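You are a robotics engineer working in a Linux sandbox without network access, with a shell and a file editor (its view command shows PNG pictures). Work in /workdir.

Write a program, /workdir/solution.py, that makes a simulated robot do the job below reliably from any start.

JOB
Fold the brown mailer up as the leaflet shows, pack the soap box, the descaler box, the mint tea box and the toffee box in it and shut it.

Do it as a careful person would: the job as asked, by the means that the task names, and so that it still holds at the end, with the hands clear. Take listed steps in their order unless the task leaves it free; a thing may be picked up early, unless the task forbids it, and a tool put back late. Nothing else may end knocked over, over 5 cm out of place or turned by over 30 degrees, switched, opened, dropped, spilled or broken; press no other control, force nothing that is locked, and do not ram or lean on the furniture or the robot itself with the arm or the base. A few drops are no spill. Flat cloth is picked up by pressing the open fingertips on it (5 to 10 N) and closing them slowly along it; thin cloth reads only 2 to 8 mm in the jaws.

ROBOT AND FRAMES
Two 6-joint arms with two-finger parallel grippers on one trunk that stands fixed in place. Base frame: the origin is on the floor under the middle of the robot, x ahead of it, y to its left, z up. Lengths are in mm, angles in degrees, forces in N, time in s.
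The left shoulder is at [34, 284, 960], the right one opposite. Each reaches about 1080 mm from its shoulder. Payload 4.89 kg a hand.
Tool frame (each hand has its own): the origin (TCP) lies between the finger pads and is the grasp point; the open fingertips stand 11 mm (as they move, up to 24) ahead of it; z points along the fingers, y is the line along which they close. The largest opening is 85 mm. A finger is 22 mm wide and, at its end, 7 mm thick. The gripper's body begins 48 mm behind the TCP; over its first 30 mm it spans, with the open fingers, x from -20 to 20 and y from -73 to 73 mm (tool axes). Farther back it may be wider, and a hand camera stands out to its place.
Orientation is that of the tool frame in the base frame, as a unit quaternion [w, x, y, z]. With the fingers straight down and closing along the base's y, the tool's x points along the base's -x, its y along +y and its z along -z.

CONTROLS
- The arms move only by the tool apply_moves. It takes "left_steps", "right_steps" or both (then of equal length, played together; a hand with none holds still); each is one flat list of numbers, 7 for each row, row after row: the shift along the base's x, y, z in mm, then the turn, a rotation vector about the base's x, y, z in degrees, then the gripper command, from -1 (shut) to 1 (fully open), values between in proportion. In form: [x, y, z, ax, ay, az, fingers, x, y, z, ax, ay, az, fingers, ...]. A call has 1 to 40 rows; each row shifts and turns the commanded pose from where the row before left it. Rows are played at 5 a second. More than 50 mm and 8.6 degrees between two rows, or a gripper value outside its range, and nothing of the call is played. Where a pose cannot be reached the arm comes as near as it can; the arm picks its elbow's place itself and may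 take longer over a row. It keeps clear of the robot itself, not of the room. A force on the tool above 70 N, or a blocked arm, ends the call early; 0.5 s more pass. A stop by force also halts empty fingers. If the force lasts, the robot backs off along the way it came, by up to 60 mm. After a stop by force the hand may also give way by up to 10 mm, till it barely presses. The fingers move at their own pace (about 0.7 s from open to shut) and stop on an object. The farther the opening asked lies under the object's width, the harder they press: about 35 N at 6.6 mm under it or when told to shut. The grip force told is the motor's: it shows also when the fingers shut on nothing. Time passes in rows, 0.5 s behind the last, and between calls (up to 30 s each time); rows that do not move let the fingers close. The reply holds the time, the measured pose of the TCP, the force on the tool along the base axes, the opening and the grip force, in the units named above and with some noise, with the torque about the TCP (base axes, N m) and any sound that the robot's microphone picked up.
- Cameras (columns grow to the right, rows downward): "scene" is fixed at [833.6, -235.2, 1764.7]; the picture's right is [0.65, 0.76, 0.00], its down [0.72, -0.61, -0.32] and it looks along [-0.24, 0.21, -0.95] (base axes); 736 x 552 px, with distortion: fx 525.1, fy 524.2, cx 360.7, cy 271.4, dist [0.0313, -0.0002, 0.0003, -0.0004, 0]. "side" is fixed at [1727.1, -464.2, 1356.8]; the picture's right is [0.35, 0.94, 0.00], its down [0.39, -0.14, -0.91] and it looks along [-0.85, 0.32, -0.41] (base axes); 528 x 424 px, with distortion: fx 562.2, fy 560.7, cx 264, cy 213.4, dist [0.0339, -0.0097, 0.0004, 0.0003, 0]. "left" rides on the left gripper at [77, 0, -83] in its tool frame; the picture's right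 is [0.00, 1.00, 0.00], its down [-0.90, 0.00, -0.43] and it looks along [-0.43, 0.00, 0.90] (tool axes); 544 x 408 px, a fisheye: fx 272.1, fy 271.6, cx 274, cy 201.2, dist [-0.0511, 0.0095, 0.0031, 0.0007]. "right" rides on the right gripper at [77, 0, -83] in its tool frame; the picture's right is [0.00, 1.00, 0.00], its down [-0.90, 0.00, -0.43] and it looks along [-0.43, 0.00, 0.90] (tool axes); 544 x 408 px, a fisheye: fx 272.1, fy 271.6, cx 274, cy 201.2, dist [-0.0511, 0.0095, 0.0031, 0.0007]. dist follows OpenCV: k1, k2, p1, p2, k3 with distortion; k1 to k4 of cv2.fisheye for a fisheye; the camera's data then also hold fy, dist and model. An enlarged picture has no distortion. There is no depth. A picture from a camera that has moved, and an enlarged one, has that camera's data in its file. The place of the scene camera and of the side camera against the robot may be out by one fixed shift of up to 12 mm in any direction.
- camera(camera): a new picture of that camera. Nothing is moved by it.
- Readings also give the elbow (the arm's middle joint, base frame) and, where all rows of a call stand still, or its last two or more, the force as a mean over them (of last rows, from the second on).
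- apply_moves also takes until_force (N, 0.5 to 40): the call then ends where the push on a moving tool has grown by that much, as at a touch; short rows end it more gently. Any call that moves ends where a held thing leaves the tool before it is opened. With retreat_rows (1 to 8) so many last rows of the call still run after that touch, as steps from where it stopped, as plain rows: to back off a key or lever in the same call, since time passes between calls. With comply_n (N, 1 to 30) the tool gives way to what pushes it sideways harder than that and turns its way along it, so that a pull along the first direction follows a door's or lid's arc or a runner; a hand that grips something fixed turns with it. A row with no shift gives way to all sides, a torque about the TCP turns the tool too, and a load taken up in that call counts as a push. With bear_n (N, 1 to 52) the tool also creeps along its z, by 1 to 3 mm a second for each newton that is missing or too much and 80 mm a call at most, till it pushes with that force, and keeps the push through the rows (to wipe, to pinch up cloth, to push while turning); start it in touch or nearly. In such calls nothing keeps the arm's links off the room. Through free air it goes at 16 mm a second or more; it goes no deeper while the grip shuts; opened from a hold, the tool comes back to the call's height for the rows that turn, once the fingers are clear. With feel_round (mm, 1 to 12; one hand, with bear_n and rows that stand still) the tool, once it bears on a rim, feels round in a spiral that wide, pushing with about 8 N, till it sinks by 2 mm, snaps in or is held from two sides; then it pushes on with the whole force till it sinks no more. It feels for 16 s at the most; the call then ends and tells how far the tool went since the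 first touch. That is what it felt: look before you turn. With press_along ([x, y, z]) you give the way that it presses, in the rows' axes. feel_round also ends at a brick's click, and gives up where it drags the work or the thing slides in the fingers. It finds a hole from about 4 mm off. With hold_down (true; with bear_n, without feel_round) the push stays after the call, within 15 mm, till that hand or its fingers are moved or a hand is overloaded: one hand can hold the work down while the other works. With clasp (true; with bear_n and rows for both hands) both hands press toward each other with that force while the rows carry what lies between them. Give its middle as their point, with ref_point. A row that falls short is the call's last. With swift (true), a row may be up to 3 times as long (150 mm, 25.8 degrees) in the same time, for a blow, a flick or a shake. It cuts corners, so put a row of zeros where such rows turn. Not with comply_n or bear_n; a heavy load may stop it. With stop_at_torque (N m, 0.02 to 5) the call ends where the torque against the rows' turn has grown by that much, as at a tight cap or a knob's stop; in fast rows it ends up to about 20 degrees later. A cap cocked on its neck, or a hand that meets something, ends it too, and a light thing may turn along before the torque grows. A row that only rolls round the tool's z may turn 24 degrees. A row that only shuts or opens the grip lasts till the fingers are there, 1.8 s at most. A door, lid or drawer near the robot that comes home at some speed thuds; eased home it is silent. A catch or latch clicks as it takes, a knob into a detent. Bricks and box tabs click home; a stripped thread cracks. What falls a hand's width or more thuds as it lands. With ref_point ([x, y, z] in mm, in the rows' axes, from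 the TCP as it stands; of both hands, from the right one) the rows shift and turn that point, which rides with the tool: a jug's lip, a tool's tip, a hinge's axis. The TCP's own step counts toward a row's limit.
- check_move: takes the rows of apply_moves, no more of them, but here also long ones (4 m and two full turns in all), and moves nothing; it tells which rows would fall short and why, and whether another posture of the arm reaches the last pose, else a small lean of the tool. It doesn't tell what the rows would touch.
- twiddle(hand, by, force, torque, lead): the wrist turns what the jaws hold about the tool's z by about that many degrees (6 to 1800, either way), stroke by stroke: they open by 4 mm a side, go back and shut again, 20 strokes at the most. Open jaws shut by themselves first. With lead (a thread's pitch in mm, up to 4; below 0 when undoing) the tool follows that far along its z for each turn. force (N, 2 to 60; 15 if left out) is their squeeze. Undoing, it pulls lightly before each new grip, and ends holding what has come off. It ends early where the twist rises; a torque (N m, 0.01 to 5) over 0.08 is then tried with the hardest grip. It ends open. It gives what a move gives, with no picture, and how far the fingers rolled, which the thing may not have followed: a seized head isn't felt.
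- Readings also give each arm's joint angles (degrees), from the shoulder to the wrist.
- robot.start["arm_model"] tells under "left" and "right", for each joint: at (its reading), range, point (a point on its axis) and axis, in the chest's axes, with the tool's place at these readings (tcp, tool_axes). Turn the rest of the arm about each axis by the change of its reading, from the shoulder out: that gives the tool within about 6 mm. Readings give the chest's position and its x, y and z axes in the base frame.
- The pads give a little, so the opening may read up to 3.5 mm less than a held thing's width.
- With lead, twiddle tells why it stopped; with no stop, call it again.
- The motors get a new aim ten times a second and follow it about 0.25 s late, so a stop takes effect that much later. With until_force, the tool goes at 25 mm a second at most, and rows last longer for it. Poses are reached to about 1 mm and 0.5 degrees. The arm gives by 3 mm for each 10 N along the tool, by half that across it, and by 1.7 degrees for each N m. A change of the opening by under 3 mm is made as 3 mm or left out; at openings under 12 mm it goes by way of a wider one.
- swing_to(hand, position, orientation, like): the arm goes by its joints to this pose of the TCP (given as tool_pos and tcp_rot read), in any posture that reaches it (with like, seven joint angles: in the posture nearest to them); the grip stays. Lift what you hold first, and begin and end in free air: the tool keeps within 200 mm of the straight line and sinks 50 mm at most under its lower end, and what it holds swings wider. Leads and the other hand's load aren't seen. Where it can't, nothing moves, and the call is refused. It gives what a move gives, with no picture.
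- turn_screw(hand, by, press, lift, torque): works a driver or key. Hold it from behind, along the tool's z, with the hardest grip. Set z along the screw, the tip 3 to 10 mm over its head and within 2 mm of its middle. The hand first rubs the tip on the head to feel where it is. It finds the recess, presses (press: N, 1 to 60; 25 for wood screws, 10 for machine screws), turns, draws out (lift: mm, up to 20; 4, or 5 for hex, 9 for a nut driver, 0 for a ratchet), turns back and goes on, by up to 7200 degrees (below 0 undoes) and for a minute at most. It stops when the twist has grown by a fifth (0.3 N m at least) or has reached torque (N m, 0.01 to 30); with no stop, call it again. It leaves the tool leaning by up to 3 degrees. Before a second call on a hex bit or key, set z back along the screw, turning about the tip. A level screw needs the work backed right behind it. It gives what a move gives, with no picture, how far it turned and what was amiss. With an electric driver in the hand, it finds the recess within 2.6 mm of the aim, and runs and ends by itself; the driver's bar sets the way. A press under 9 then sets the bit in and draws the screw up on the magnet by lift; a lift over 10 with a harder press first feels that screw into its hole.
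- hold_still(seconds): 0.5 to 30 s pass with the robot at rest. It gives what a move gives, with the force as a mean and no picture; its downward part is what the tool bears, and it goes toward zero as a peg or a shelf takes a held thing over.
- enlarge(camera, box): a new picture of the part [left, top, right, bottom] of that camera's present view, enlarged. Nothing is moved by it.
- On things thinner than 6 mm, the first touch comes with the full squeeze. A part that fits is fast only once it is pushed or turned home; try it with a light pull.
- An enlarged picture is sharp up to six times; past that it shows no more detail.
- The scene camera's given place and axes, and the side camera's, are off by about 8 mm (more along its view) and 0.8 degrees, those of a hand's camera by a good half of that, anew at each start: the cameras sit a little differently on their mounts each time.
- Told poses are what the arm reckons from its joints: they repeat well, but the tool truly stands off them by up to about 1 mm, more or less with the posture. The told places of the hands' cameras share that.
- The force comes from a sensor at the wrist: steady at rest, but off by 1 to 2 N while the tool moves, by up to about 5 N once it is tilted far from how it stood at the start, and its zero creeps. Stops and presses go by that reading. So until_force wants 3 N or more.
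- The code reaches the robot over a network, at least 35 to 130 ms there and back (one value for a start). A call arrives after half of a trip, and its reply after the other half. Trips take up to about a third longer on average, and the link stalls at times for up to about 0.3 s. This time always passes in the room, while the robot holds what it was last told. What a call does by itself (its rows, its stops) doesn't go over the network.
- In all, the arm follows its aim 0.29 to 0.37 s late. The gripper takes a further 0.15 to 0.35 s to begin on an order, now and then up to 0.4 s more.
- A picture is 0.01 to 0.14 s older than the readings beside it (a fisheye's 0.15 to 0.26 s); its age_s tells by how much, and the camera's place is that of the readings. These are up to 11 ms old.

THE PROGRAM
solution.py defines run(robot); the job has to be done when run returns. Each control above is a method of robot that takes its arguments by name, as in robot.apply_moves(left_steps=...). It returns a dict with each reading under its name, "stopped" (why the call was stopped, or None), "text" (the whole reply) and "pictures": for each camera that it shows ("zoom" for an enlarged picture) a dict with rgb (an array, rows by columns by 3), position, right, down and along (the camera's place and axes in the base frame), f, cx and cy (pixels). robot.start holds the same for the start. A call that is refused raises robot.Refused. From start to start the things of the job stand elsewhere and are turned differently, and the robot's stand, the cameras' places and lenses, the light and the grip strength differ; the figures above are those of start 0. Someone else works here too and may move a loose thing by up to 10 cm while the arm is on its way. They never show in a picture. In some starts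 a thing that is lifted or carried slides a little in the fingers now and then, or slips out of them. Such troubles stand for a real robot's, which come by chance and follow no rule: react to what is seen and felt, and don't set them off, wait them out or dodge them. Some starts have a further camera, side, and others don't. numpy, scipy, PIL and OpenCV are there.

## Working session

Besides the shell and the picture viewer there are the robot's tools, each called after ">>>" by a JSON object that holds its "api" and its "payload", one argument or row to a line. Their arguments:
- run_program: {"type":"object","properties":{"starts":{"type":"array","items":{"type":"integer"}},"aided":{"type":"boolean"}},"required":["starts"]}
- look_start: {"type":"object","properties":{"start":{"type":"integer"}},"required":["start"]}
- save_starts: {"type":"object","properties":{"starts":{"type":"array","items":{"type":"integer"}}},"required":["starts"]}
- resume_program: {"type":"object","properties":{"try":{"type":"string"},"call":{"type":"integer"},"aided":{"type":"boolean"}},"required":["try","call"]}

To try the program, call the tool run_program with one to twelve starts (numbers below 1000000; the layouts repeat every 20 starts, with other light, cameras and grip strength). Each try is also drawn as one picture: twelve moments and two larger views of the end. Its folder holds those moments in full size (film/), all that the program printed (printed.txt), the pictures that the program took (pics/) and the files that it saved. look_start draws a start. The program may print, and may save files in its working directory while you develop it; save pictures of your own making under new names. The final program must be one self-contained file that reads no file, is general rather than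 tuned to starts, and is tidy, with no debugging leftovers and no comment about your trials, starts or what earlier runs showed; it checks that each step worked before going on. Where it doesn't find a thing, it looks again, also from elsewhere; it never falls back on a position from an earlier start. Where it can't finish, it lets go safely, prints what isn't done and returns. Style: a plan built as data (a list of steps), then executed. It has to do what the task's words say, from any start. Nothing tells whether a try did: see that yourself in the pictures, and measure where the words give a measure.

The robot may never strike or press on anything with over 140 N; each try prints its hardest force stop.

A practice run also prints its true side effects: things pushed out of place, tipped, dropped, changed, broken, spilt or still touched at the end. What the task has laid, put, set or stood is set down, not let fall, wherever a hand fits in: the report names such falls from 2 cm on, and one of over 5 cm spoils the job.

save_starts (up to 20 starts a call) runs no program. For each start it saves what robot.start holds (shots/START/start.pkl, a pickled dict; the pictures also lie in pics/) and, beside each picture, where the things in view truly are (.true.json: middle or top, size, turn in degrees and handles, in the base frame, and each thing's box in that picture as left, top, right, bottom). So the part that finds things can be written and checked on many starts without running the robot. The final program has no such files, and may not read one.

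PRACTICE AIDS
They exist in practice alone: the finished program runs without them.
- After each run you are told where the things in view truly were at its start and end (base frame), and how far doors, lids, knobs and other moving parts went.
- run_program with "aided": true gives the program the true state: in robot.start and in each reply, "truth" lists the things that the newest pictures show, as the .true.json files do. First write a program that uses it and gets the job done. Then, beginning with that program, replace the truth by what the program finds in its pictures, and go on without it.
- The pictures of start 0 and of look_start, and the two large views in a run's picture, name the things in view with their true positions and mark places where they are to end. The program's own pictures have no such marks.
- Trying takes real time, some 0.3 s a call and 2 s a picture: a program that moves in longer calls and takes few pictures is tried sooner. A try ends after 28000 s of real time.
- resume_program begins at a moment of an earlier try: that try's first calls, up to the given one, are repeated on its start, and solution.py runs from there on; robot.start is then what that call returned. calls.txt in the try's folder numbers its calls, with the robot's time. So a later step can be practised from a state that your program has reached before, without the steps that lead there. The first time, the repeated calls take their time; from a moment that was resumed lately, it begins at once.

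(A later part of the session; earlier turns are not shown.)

>>> {"api": "run_program", "payload": {
  "starts": [0,13],
  "aided": true
}}

```text
start 0: the program ran to its end; ended at 880 s after 470 calls; force stops 0; side effects: none; picture: runs/030_start0/film.png
truly, at the start (base frame, mm): brown mailer middle [632.0, -95.0, 741.0], turned -5.0 degrees; soap box middle [433.0, 116.0, 749.0], turned 87.0 degrees; brown mailer inside top [632.0, -91.0, 743.0], turned -5.0 degrees; descaler box middle [303.0, 104.0, 748.0], turned 34.0 degrees; mint tea box middle [987.0, -96.0, 749.0], turned 14.0 degrees; toffee box middle [829.0, 18.0, 748.0], turned -130.0 degrees; leaflet middle [562.0, 314.0, 873.0], turned 5.0 degrees; brown mailer tuck flap middle [657.0, 166.0, 741.0], turned to -0.0 degrees (shut 90.0, open 0.0); brown mailer left lid wing middle [540.0, 93.0, 741.0], turned to 0.0 degrees (shut 90.0, open 0.0); brown mailer front wall middle [623.0, -184.0, 741.0], turned to 0.0 degrees (shut 90.0, open 0.0); brown mailer right front ear middle [744.0, -194.0, 741.0], turned to -0.0 degrees (shut 90.0, open 0.0); brown mailer lid middle [649.0, 82.0, 741.0], turned to -0.0 degrees (shut 90.0, open 0.0); brown mailer left front ear middle [503.0, -171.0, 741.0], turned to -0.0 degrees (shut 90.0, open 0.0); brown mailer left back ear middle [519.0, 4.0, 741.0], turned to 0.0 degrees (shut 90.0, open 0.0); brown mailer back wall middle [640.0, -6.0, 741.0], turned to -0.0 degrees (shut 90.0, open 0.0); brown mailer right outer wall middle [760.0, -107.0, 741.0], turned to -0.0 degrees (shut 90.0, open 0.0)
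truly, at the end (base frame, mm): brown mailer middle [595.0, -133.0, 741.0], turned -90.0 degrees; soap box middle [622.0, -92.0, 752.0], turned -89.0 degrees; brown mailer inside top [599.0, -133.0, 743.0], turned -90.0 degrees; descaler box middle [624.0, -173.0, 751.0], turned -88.0 degrees; mint tea box middle [574.0, -90.0, 752.0], turned -90.0 degrees; toffee box middle [574.0, -175.0, 751.0], turned 91.0 degrees; leaflet middle [562.0, 314.0, 873.0], turned 5.0 degrees
truly, parts that move: brown mailer tuck flap turns from 90 (shut) to 0 (open) degrees: -0 at the start, -0 to 115.6 on the way, 89 at the end; brown mailer left lid wing turns from 90 (shut) to 0 (open) degrees: 0 at the start, 0 to 159.7 on the way, 94.5 at the end; brown mailer front wall turns from 90 (shut) to 0 (open) degrees: 0 at the start, 0 to 144.4 on the way, 89.2 at the end; brown mailer right front ear turns from 90 (shut) to 0 (open) degrees: -0 at the start, -22.4 to 151.4 on the way, 89.5 at the end; brown mailer lid turns from 90 (shut) to 0 (open) degrees: -0 at the start, -33.7 to 90.6 on the way, 90.6 at the end; brown mailer left front ear turns from 90 (shut) to 0 (open) degrees: -0 at the start, -22.4 to 152.3 on the way, 89.5 at the end; brown mailer left back ear turns from 90 (shut) to 0 (open) degrees: 0 at the start, -23 to 149.4 on the way, 89.5 at the end; brown mailer back wall turns from 90 (shut) to 0 (open) degrees: -0 at the start, -0 to 146.1 on the way, 90.1 at the end
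Trying to put the toffee box ready: the toffee box is not in the jaws
The mailer is folded, packed and shut.

start 13: the program ran to its end; ended at 1031 s after 564 calls; force stops 0; side effects: none; picture: runs/030_start13/film.png
truly, at the start (base frame, mm): brown mailer middle [676.0, -103.0, 741.0], turned -20.0 degrees; soap box middle [392.0, -59.0, 749.0], turned -102.0 degrees; brown mailer inside top [677.0, -99.0, 743.0], turned -20.0 degrees; descaler box middle [414.0, -180.0, 748.0], turned -129.0 degrees; mint tea box middle [989.0, 121.0, 749.0], turned -117.0 degrees; toffee box middle [956.0, -44.0, 748.0], turned -145.0 degrees; brown mailer front wall middle [646.0, -187.0, 741.0], turned to 0.0 degrees (shut 90.0, open 0.0); brown mailer left lid wing middle [633.0, 102.0, 741.0], turned to 0.0 degrees (shut 90.0, open 0.0); leaflet middle [760.0, 319.0, 873.0], turned -7.0 degrees; brown mailer left front ear middle [532.0, -145.0, 741.0], turned to -0.0 degrees (shut 90.0, open 0.0); brown mailer left back ear middle [591.0, 21.0, 741.0], turned to 0.0 degrees (shut 90.0, open 0.0); brown mailer right front ear middle [760.0, -227.0, 741.0], turned to -0.0 degrees (shut 90.0, open 0.0); brown mailer left inner wall middle [491.0, -37.0, 741.0], turned to 0.0 degrees (shut 90.0, open 0.0); brown mailer left wall top middle [522.0, -48.0, 741.0], turned to 0.0 degrees (shut 90.0, open 0.0); brown mailer lid middle [735.0, 64.0, 741.0], turned to -0.0 degrees (shut 90.0, open 0.0); brown mailer tuck flap middle [764.0, 144.0, 741.0], turned to -0.0 degrees (shut 90.0, open 0.0)
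truly, at the end (base frame, mm): brown mailer middle [593.0, -135.0, 741.0], turned -91.0 degrees; soap box middle [621.0, -88.0, 752.0], turned 89.0 degrees; brown mailer inside top [597.0, -135.0, 743.0], turned -91.0 degrees; descaler box middle [621.0, -176.0, 751.0], turned 89.0 degrees; mint tea box middle [573.0, -89.0, 752.0], turned 89.0 degrees; toffee box middle [572.0, -175.0, 751.0], turned 90.0 degrees
truly, parts that move: brown mailer front wall turns from 90 (shut) to 0 (open) degrees: 0 at the start, 0 to 144.7 on the way, 89.5 at the end; brown mailer left lid wing turns from 90 (shut) to 0 (open) degrees: 0 at the start, 0 to 159.1 on the way, 93.2 at the end; brown mailer left front ear turns from 90 (shut) to 0 (open) degrees: -0 at the start, -23.1 to 156 on the way, 89.5 at the end; brown mailer left back ear turns from 90 (shut) to 0 (open) degrees: 0 at the start, -23.4 to 146.8 on the way, 89.6 at the end; brown mailer right front ear turns from 90 (shut) to 0 (open) degrees: -0 at the start, -23.1 to 155.1 on the way, 89.5 at the end; brown mailer left inner wall turns from 90 (shut) to 0 (open) degrees: 0 at the start, -0.1 to 103.3 on the way, 86.9 at the end; brown mailer left wall top turns from 90 (shut) to 0 (open) degrees: 0 at the start, -0.9 to 94 on the way, 92.5 at the end; brown mailer lid turns from 90 (shut) to 0 (open) degrees: -0 at the start, -34 to 90.5 on the way, 90.3 at the end
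Trying to shut the lid: the lid has sprung open
Trying to shut the lid: the lid has sprung open
Trying to shut the lid: the lid has sprung open
Trying to shut the lid: the lid has sprung open
Not done: shut the lid; draw the hands back
```

```bash
cd /workdir; cut -c1-170 runs/030_start0/log.txt
```

```text
0 find the mailer and the table  #0 t0
   #3 mailer s 380/405 (642 -85 -5) err(9.7 10.4 -0.4)
1 feel the table's height  #3 t5
   #7 STOP stopped in row 11 (right hand): the force on the tool changed by as much as was asked; the commanded pose now 
   #7 feel r 0.1 open 0.0
2 calibrate the cameras  #8 t16
   #24 mailer rrrsl 1578/1608 (632 -95 -5) err(-0.5 -0.5 -0.4)
3 find the leaflet and the boxes  #24 t47
   #26 mailer s 397/402 (631 -96 -5) err(-0.7 -0.6 -0.4)
   #26 leafle s 187/360 (561 315 5) err(-0.9 1.1 -0.4)
   #26 soap b s 62/62 (432 114 87) err(-0.6 -1.5 -0.5)
   #26 descal s 60/60 (303 102 34) err(0.3 -2.0 -0.1)
   #26 mint t s 62/62 (985 -97 14) err(-1.8 -1.1 -0.1)
   #26 toffee s 60/60 (827 17 50) err(-1.8 -0.9 0.3)
4 put the soap box ready  #26 t49
5 put the descaler box ready  #26 t49
6 put the mint tea box ready  #26 t49
   #29 mint t r 63/63 (987 -97 14) err(-0.4 -0.6 -0.4)
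   #34 STOP stopped in row 8 (right hand): the force on the tool changed by as much as was asked; the commanded pose now l
   #34 feel r 2.2 open 42.4
   #39 mint t r 64/64 (278 -101 54) err(-0.7 -0.6 -0.5)
7 put the toffee box ready  #39 t76
   #42 toffee r 60/60 (829 18 50) err(-0.1 -0.2 -0.2)
!! Trying to put the toffee box ready: the toffee box is not in the jaws
7 put the toffee box ready  #49 t105
   #51 toffee s 60/60 (853 33 52) err(-1.9 -1.1 0.3)
   #54 toffee r 60/60 (854 34 52) err(-0.8 -0.2 -0.4)
   #59 STOP stopped in row 8 (right hand): the force on the tool changed by as much as was asked; the commanded pose now l
   #59 feel r 0.4 open 40.0
   #64 toffee r 59/59 (259 199 52) err(-0.5 -0.0 0.0)
8 fold the front wall up  #64 t131
   #67 mailer r 261/267 (631 -96 -5) err(-1.1 -0.5 -0.5)
   #70 mailer r 114/114 (632 -96 -5) err(0.1 -0.7 -0.4)
   #76 mailer r 12/241 (621 -113 2) err(83.4 56.3 54.0)
   #76 mailer r 203/203 (537 -169 -52) err(-0.7 0.1 -0.3)
   #79 mailer r 59/61 (536 -169 -52) err(-2.3 0.3 -0.4)
   #85 mailer r 16/212 (525 -143 -52) err(-80.2 31.7 5.6)
   #85 mailer r 161/164 (604 -175 -58) err(-1.3 -0.3 0.2)
   #91 mailer slr 536/556 (604 -176 -58) err(-0.8 -0.8 0.3)
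   #93 STOP stopped in row 5 (left hand): the force on the tool changed by as much as was asked; the commanded pose now li
   #93 feel l 7.3 open 0.0
   #98 mailer slr 386/396 (605 -176 -58) err(-0.5 0.2 0.3)
   #107 mailer slr 401/404 (606 -176 -57) err(-0.2 0.2 -0.0)
   es fw best 87 true 85.0 222222222222212222111112222234566556766544
9 fold the back wall up  #107 t215
   #112 mailer slr 424/427 (606 -176 -57) err(-0.2 0.2 -0.0)
   #117 mailer slr 601/606 (606 -176 -57) err(-0.3 0.2 -0.1)
   #123 mailer slr 439/444 (605 -176 -57) err(-0.9 -0.4 -0.3)
   #128 mailer slr 356/364 (596 -204 -90) err(-1.5 0.9 0.0)
   #135 mailer slr 221/238 (595 -203 -90) err(-1.6 1.6 -0.1)
   #137 STOP stopped in row 5 (left hand): the force on the tool changed by as much as was asked; the commanded pose now li
   #137 feel l 7.3 open 0.0
   #142 mailer slr 138/156 (596 -203 -90) err(-1.5 1.7 -0.2)
   #149 mailer sl 246/315 (597 -204 -90) err(-2.4 1.2 -0.8) tilt13 fw=95/85 bw=14/26
   #151 STOP stopped in row 5 (left hand): the force on the tool changed by as much as was asked; the commanded pose now li
   #151 feel l 5.6 open 85.2
   #155 mailer sl 191/196 (597 -205 -89) err(-1.0 -0.5 -0.4)
   #167 mailer slr 341/347 (596 -205 -90) err(1.1 0.7 0.3)
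   es bw best -21 true 84.8 00000000000000000000000000000000000000000000
10 fold the left ears in  #167 t310
   #172 mailer slr 350/356 (596 -205 -90) err(1.1 0.6 0.3)
   #177 mailer slr 412/418 (596 -205 -90) err(1.0 0.7 0.2)
   #183 mailer slr 350/357 (596 -205 -90) err(1.2 0.2 0.5)
   #196 mailer slr 430/437 (597 -205 -89) err(1.9 0.2 0.8) lbe=79/84
   es lbe best 9 true 84.4 00000000011000000000000000000000000000000000
   es lfe best 63 true 85.9 22345543222222222233346789999999999998776666
11 fold the right ears in  #196 t360
   #205 mailer slr 325/329 (597 -205 -89) err(-0.4 -0.3 -0.2) lbe=77/84
   #218 mailer slr 375/384 (598 -206 -89) err(1.6 -1.6 0.3) lbe=73/84
   es rbe best 9 true 84.1 11112114578000000000000000000000000000000000
   es rfe best 93 true 85.6 11123541111111222233566788888899999999998766
12 fold the right outer wall up  #218 t408
   #229 mailer slr 323/328 (596 -206 -90) err(-0.2 -0.7 0.4) lbe=71/84
   es row best 48 true 45.5 1111000000011121111235799999999
13 fold the left outer wall up  #229 t432
   #238 mailer slr 359/366 (597 -204 -89) err(0.5 -0.1 0.6) lfe=92/85 lbe=70/84
   #249 mailer slr 295/355 (597 -206 -90) err(0.7 -0.9 0.5) bw=69/77 lid=11/0 lbe=70/84
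   es low best 48 true 45.9 3333333334445566778998899889999
14 roll the left inner wall over and lock it  #249 t466
   #256 STOP stopped in row 13 (left hand): the held thing left the tool; the commanded pose is now the measured one
   #262 <heard: click, click>
   #262 STOP stopped in row 8 (left hand): the force on the tool changed by as much as was asked; the commanded pose now li
   #262 feel l 65.7 open 0.0
   #269 mailer slr 261/282 (597 -208 -89) err(0.6 -1.7 0.6) bw=81/87 lid=11/1
15 roll the right inner wall over and lock it  #269 t508
   #278 mailer slr 280/309 (597 -207 -89) err(0.1 -0.7 0.9) bw=80/87 lid=11/1
   #283 mailer slr 386/432 (596 -134 -90) err(0.0 -1.0 0.1) bw=80/87 lid=12/1
   #294 <heard: click, click>
   #294 STOP stopped in row 8 (right hand): the force on the tool changed by as much as was asked; the commanded pose now l
   #294 feel r 65.6 open 0.0
   #301 mailer slr 397/454 (596 -135 -90) err(-0.2 -0.6 -0.1) bw=80/89 lid=15/0
16 pack the soap box  #301 t565
   #307 soap b r 62/62 (434 115 87) err(0.8 -0.9 -0.3)
   #314 mailer sr 420/464 (595 -135 -90) err(-0.8 -1.0 -0.2) bw=80/89 lid=16/1
   #316 STOP stopped in row 13 (right hand): the force on the tool changed by as much as was asked; the commanded pose now 
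   #316 feel r 11.6 open 68.0
   #322 soap b r 62/62 (623 -94 -90) err(-0.4 0.5 -0.1)
17 pack the descaler box  #322 t609
   #325 descal r 62/62 (303 102 33) err(0.2 -1.8 -0.5)
   #332 mailer sr 418/462 (595 -135 -90) err(-0.8 -1.0 -0.2) bw=80/89 lid=16/1
   #334 STOP stopped in row 8 (right hand): the force on the tool changed by as much as was asked; the commanded pose now l
   #334 feel r 22.6 open 70.0
   #340 descal r 50/60 (624 -174 -89) err(-0.5 0.3 0.4)
18 pack the mint tea box  #340 t640
   #343 mint t r 63/63 (280 -101 54) err(0.9 -0.7 -0.4)
   #350 mailer sr 427/471 (595 -135 -90) err(-0.6 -1.0 -0.2) bw=80/89 lid=16/1
   #352 STOP stopped in row 13 (right hand): the force on the tool changed by as much as was asked; the commanded pose now 
   #352 feel r 11.9 open 68.4
   #358 mint t r 62/62 (576 -94 -91) err(1.0 0.4 0.1)
19 pack the toffee box  #358 t673
   #361 toffee r 60/60 (261 198 52) err(0.9 -0.6 -0.1)
   #368 mailer sr 413/459 (595 -135 -90) err(-0.7 -1.0 -0.3) bw=80/89 lid=16/1
   #370 STOP stopped in row 9 (right hand): the force on the tool changed by as much as was asked; the commanded pose now l
   #370 feel r 19.5 open 66.0
   #376 toffee r 58/58 (575 -175 -89) err(-0.3 0.9 0.8)
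20 bend the lid's right wing  #376 t705
   #381 mailer slr 384/438 (596 -135 -90) err(-0.1 -1.0 -0.3) bw=80/89 lid=15/1
   #386 mailer slr 497/567 (596 -134 -90) err(-0.4 -0.4 -0.2) bw=80/89 lid=15/1
   #392 mailer slr 394/457 (596 -134 -90) err(-0.0 -1.2 0.2) bw=80/89 lid=15/1
   #401 mailer slr 402/462 (595 -134 -90) err(0.4 -0.9 0.4) bw=80/89 lid=12/-1
   es rlw best -21 true 95.0 00000000000000000000000000000000000000000000000
21 bend the lid's left wing  #401 t746
   #410 mailer slr 415/467 (596 -134 -89) err(0.5 -1.2 -0.3) bw=80/89 lid=12/-1
   #419 mailer slr 423/453 (596 -134 -89) err(0.6 -1.2 -0.3) bw=80/89 lid=12/-1
   es llw best -21 true 94.6 00000000000000000000000000000000000000000000000
22 bend the tuck flap  #419 t783
   #428 mailer slr 439/476 (595 -133 -89) err(0.3 -0.5 -0.0) bw=80/89 lid=13/-1
   #436 mailer slr 385/503 (594 -133 -89) err(-1.2 -1.3 -0.4) lid=-21/-15 tf=73/66
   es tf best -21 true 66.8 0000000000000000000000000000000000000
23 shut the lid  #436 t817
   #443 mailer slr 444/455 (594 -134 -89) err(-0.7 -1.7 -0.4) lid=-21/-15
   #446 STOP stopped in row 6 (left hand): the force on the tool changed by as much as was asked; the commanded pose now li
   #446 feel l 63.2 open 0.0
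   #451 mailer slr 495/507 (594 -133 -89) err(-0.6 -1.3 -0.5)
   #456 STOP stopped in row 8 (right hand): the held thing left the tool; the commanded pose is now the measured one
   #459 STOP stopped in row 3 (right hand): the held thing left the tool; the commanded pose is now the measured one
   #469 mailer slr 415/432 (595 -134 -90) err(0.1 -0.7 0.5) bw=99/90
24 draw the hands back  #469 t874
!! The mailer is folded, packed and shut.
END #470 t880
```

```bash
cd /workdir && ls && wc -l core.py body.py arms.py things.py see.py job.py push.py boxes.py fold.py shut.py plan.py dev.py && cat mk.sh
```

```text
__pycache__
arms.py
body.py
boxes.py
core.py
dev.py
dry.py
exp.py
exp_fold.py
fake.py
fold.py
job.py
k1.py
kin.py
lib.py
mine
mk.sh
mon.py
old
pics
plan.py
push.py
r1.py
r2.py
r3.py
runs
see.py
shots
shut.py
sim.py
solution.py
start0
t0.py
t1.py
t2.py
t3.py
tables.json
things.py
util.py
v0.py
v1.py
v2.py
  104 core.py
   57 body.py
  135 arms.py
  125 things.py
  249 see.py
   99 job.py
  111 push.py
  156 boxes.py
  206 fold.py
   76 shut.py
   65 plan.py
   67 dev.py
 1450 total
#!/bin/sh
# mk.sh [STOP [RUN BEGIN]] ; mk.sh final
cd /workdir && cat core.py body.py arms.py things.py see.py job.py push.py boxes.py fold.py shut.py plan.py > solution.py
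if [ "$1" != final ]; then cat dev.py >> solution.py; echo "STOP=${1:-99}" >> solution.py
if [ -n "$2" ]; then echo "BEGIN=$3;STATE=json.loads('''$(cat runs/$2/state$3.json)''')" >> solution.py; python -c "import json;print('call',json.load(open('runs/$2/state$3.json'))['n'])"; fi
[ -n "$4" ] && cat $4 >> solution.py; fi
python -m py_compile solution.py
```

```bash
cd /workdir && cat core.py body.py arms.py
```

```text
import re

import numpy as np
import cv2
from scipy.spatial.transform import Rotation

HANDS = ('left', 'right')


def sin(a):
    return np.sin(np.radians(a))


def cos(a):
    return np.cos(np.radians(a))


def unit(v):
    v = np.asarray(v, float)
    return v / np.linalg.norm(v)


def wrap(a, span=360):
    return (a + span / 2) % span - span / 2


def turn(vector):
    """Rotation matrix of a rotation vector in degrees."""
    return cv2.Rodrigues(np.radians(np.asarray(vector, float)))[0]


def about_z(a):
    return np.array([[cos(a), -sin(a), 0], [sin(a), cos(a), 0], [0, 0, 1]])


class Failed(Exception):
    """A step did not do what it should."""


class Frame:
    """A level frame: its origin in the base frame and its turn about z."""

    def __init__(self, origin=(0, 0, 0), yaw=0):
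        self.origin, self.yaw = np.array(origin, float), float(yaw)
        self.axes = about_z(yaw)

    def out(self, points):
        return np.asarray(points, float) @ self.axes.T + self.origin

    def into(self, points):
        return (np.asarray(points, float) - self.origin) @ self.axes

    def pose_out(self, p):
        return np.r_[self.out(p[:3]), p[3] + self.yaw, self.axes[:2, :2] @ p[4:6], p[6]]

    def pose_into(self, p):
        return np.r_[self.into(p[:3]), p[3] - self.yaw, p[4:6] @ self.axes[:2, :2], p[6]]


# A hand's pose is seven numbers: the point midway between the fingertips' ends, the azimuth of the
# hand camera, the lean of the hand away from upright (a level vector, in degrees) and the opening.

def to(x=None, y=None, z=None, az=None, lean=(None, None), jaws=None):
    """A waypoint; what is left out stays as it was."""
    return np.array([x, y, z, az, *lean, jaws], float)


def finger_reach(opening):
    """How far the fingertips stand ahead of the TCP."""
    return np.sqrt(57.5 ** 2 - (opening / 2 - 5.6) ** 2) - 33.1


def tool_axes(pose):
    return turn([-pose[5], pose[4], 0]) @ about_z(pose[3]) @ np.diag([1., -1., -1.])


def tcp_of(pose):
    return pose[:3] - tool_axes(pose)[:, 2] * finger_reach(pose[6])


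def pose_of(tip, axes, like):
    """The pose with these tool axes that has the opening of `like` and the azimuth nearest to its."""
    level = np.hypot(*axes[:2, 2]) + 1e-12
    lean = -axes[:2, 2] / level * np.degrees(np.arctan2(level, -axes[2, 2]))
    camera = turn([lean[1], -lean[0], 0]) @ axes[:, 0]
    return np.r_[tip, like[3] + wrap(np.degrees(np.arctan2(camera[1], camera[0])) - like[3]), lean, like[6]]


def swung(pose, pivot, vector):
    return pose_of(pivot + turn(vector) @ (pose[:3] - pivot), turn(vector) @ tool_axes(pose), pose)


def backed(pose, distance, jaws=None):
    """The pose drawn back along its fingers."""
    return np.r_[pose[:3] - distance * tool_axes(pose)[:, 2], pose[3:6], pose[6] if jaws is None else jaws]


def raised(pose, height):
    return pose + (0, 0, height, 0, 0, 0, 0)


def row_between(a, b):
    swing = Rotation.from_matrix(tool_axes(b) @ tool_axes(a).T).as_rotvec(degrees=True)
    return np.round([*(tcp_of(b) - tcp_of(a)), *swing, b[6] / 42.5 - 1], 4).tolist()


# ---------------------------------------------------------------- the shape of the arms

UPPER_ARM, FOREARM, WRIST_OFFSET, WRIST_BACK = 425, 392, 134, 242
TRUNK_FRONT, SHOULDER_ROOM = 125, 260
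HOME = {'left': to(360, 560, 1080, 180, (0, 0), 85), 'right': to(350, -520, 1080, 180, (0, 0), 85)}
HUB = 640, 40, 1070     # a point high over the table that both hands reach


def balls(a, b, radius, count):
    return np.c_[np.linspace(a, b, count), np.full(count, radius)]


class Body:
    """One arm in its elbow-up posture, as a chain of balls."""

    def __init__(self, start, hand):
        self.foot = np.array(start['arm_model'][hand]['point'][0]) + start['chest position']
        self.side = np.sign(self.foot[1])

    def pan(self, pose):
        span = tcp_of(pose) - WRIST_BACK * tool_axes(pose)[:, 2] - self.foot
        return np.degrees(np.arctan2(span[1], span[0]) + self.side * np.arcsin(min(1, WRIST_OFFSET / np.hypot(*span[:2]))))

    def unwound(self, pose):
        """The same pose with its azimuth in the one turn through which the wrist rolls."""
        return np.r_[pose[:3], self.pan(pose) + (pose[3] - self.pan(pose)) % 360, pose[4:]]

    def shape(self, pose):
        """The balls (x, y, z, radius) of the arm and of the hand, and how far the pose is within reach (mm)."""
        axes, tcp = tool_axes(pose), tcp_of(pose)
        x, y, z = axes.T
        wrist = tcp - WRIST_BACK * z
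        left = about_z(self.pan(pose))[:, 1]
        inward, neck = -self.side * left, unit(np.cross(z, left))
        knee = wrist - 100 * neck
        chord = knee - WRIST_OFFSET * inward - self.foot
        length = np.linalg.norm(chord)
        along = min(UPPER_ARM, (UPPER_ARM ** 2 - FOREARM ** 2 + length ** 2) / (2 * length))
        elbow = self.foot + (along * chord + np.sqrt(UPPER_ARM ** 2 - along ** 2) * np.cross(chord, left)) / length
        roll = np.degrees(np.arccos(np.clip(-x @ neck, -1, 1)))
        arm = np.vstack([balls(self.foot + 138 * inward, elbow + 138 * inward, 52, 9),
                         balls(elbow + 27 * inward, elbow + 147 * inward, 56, 4),
                         balls(elbow + 7 * inward, knee - 127 * inward, 40, 12),
                         balls(knee - 147 * inward, knee, 41, 5), balls(knee - 10 * neck, wrist + 10 * neck, 41, 4),
                         balls(wrist - 20 * z, tcp - 125 * z, 40, 5)])
        spread, tip = (pose[6] / 2 + 3) * y, pose[:3] - 10 * z
        hand = np.vstack([balls(tcp - 100 * z - 38 * x, tcp - 100 * z + 82 * x, 22, 5),
                          balls(tcp - 62 * z - 54 * y, tcp - 62 * z + 54 * y, 20, 5),
                          balls(tip - spread, tcp - 62 * z - 54 * y, 13, 4),
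                          balls(tip + spread, tcp - 62 * z + 54 * y, 13, 4)])
        return arm, hand, min(UPPER_ARM + FOREARM - length, 170 - roll)


def gap_between(a, b):
    return (np.linalg.norm(a[:, None, :3] - b[:, :3], axis=2) - a[:, 3:] - b[:, 3]).min()


class Arms:
    """Moves the hands through waypoints given in a frame of the caller's choice."""

    def __init__(self, robot):
        self.robot, self.reading = robot, robot.start
        self.bodies = {hand: Body(robot.start, hand) for hand in HANDS}
        self.frame, self.obstacles, self.aim = Frame(), np.zeros((1, 4)), {}
        for hand in HANDS:
            self.aim[hand] = to(az=180, jaws=min(self.opening(hand), 85))
            self.aim[hand] = self.measured(hand)

    def measured(self, hand):
        w, x, y, z = self.reading[hand + '_tcp_rot']
        axes, aim = Rotation.from_quat([x, y, z, w]).as_matrix(), self.aim[hand]
        return pose_of(self.reading[hand + '_tool_pos'] + axes[:, 2] * finger_reach(aim[6]), axes, aim)

    def pose(self, hand):
        return self.frame.pose_into(self.aim[hand])

    def tip(self, hand):
        return self.frame.into(self.measured(hand)[:3])

    def force(self, hand):
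        return np.array(self.reading[hand + '_force']) @ self.frame.axes

    def opening(self, hand):
        return self.reading[hand + '_gripper_width']

    def shape(self):
        return np.vstack([part for hand in HANDS for part in self.bodies[hand].shape(self.measured(hand))[:2]])

    def room(self, poses, others=None):
        """By how many mm these poses are in reach and well clear of the obstacles and of the robot itself."""
        shapes, margins = {}, []
        for hand, pose in {**(others or self.aim), **poses}.items():
            arm, fingers, reach = self.bodies[hand].shape(pose)
            shapes[hand], ends = np.vstack([arm, fingers]), np.vstack([arm[-5:], fingers])
            if hand in poses:
                margins += [reach - 6, gap_between(shapes[hand], self.obstacles) - 15,
                            (ends[:, 0] - ends[:, 3]).min() - TRUNK_FRONT,
                            np.linalg.norm(arm[-5, :2] - self.bodies[hand].foot[:2]) - SHOULDER_ROOM]
        return min(*margins, gap_between(*shapes.values()) - 20)

    def route(self, ways, pace=45, starts=None):
        """The hands' poses, row by row, that lead through their waypoints side by side."""
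        paths = {hand: [(starts or self.aim)[hand]] for hand in ways}
        for i in range(max(map(len, ways.values()))):
            ends, count = {}, 1
            for hand, way in ways.items():
                a, wish = paths[hand][-1], way[i] if i < len(way) else to()
                b = ends[hand] = self.frame.pose_out(np.where(np.isnan(wish), self.frame.pose_into(a), wish))
                swing = np.hypot(b[3] - a[3], np.linalg.norm(b[4:6] - a[4:6]))
                count = max(count, np.linalg.norm(tcp_of(b) - tcp_of(a)) / pace, swing / 7)
            for hand, path in paths.items():
                path += list(np.linspace(path[-1], ends[hand], int(np.ceil(count)) + 1)[1:])
        return {hand: path[1:] for hand, path in paths.items()}

    def free(self, hand, *way):
        """Whether the hand has room from the first of these poses through the rest, with the other hand at home."""
        def fits(poses):
            return all(self.room({hand: pose}, HOME) >= 0 for pose in poses)
        ends = [self.frame.pose_out(pose) for pose in way]
        return fits(ends) and fits(self.route({hand: way}, starts={hand: ends[0]})[hand])

    def call(self, control, **arguments):
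        self.reading = getattr(self.robot, control)(**arguments)
        return self.reading

    def move(self, ways, pace=45, rest=0, **options):
        """Plays the hands' waypoints and `rest` more rows. Returns False if the robot stopped at a touch."""
        paths = self.route(ways, pace)
        least = min(self.room({hand: self.aim[hand] for hand in ways}) - 2, -15)
        if any(self.room(dict(zip(paths, row))) < least for row in zip(*paths.values())):
            raise Failed('there is no room for the arms')
        return self.play({hand: path + path[-1:] * rest for hand, path in paths.items()}, **options)

    def play(self, paths, **options):
        done, total = 0, min(map(len, paths.values()))
        while done < total:
            parts = {hand: [self.aim[hand]] + path[done:done + 40] for hand, path in paths.items()}
            steps = {hand + '_steps': [number for a, b in zip(part, part[1:]) for number in row_between(a, b)]
                     for hand, part in parts.items()}
            stopped = self.call('apply_moves', **steps, **options)['stopped']
            row = re.search(r'row (\d+)', stopped or '')
            played = min(int(row[1]) if row else 40, total - done)
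            for hand, part in parts.items():
                self.aim[hand] = part[played]
                if stopped or 'bear_n' in options or np.linalg.norm(self.force(hand)) < 2:
                    self.aim[hand] = self.measured(hand)
            if 'out of reach' in self.reading['text']:
                self.aim.update({hand: self.measured(hand) for hand in parts})
                raise Failed('a hand could not reach its place')
            if stopped and 'left the tool' in stopped:
                self.move({hand: [self.frame.pose_into(part[played])] for hand, part in parts.items()})
            elif stopped and 'until_force' in options and 'limit' not in stopped:
                return False
            elif stopped:
                raise Failed('the arm was stopped: %s' % stopped)
            done += played
        return True

    def go(self, hand, *way, **options):
        return self.move({hand: way}, **options)

    def travel(self, poses, height=130):
        """Takes the hands to their poses, crossing at this height or more, by the first way that has room."""
        def way(hand, detour):
            now, pose = self.pose(hand), poses[hand]
            start, end = raised(now, max(height - now[2], 0)), raised(pose, max(height - pose[2], 0))
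            top, hub = max(start[2], end[2]), self.frame.into(HUB)
            return [start, *([], [to(z=top), raised(end, top - end[2])], [to(*hub, end[3], (0, 0))])[detour], end, pose]

        def room(ways):
            paths = self.route(ways)
            return min(0, *[self.room(dict(zip(paths, row))) for row in zip(*paths.values())])
        self.move(max(({hand: way(hand, detour) for hand in poses} for detour in (1, 0, 2)), key=room))

    def shift(self, hand, x=0, y=0, z=0, **options):
        return self.go(hand, to(*self.pose(hand)[:3] + (x, y, z)), **options)

    def jaws(self, hand, opening):
        """Opens or shuts the fingers with the hand at rest."""
        pose = self.pose(hand)
        self.go(hand, backed(pose, finger_reach(pose[6]) - finger_reach(opening), opening))

    def feel(self, hand, depth, force=3, pace=3):
        """Lowers the hand until it touches something and gives the fingertips' height there."""
        if self.shift(hand, z=-depth, pace=pace, until_force=force):
            raise Failed('the %s hand felt nothing under it' % hand)
        return self.tip(hand)[2]

    def bear(self, hand, force):
        self.go(hand, to(), rest=5, bear_n=force, press_along=[0, 0, -1], hold_down=True)
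```

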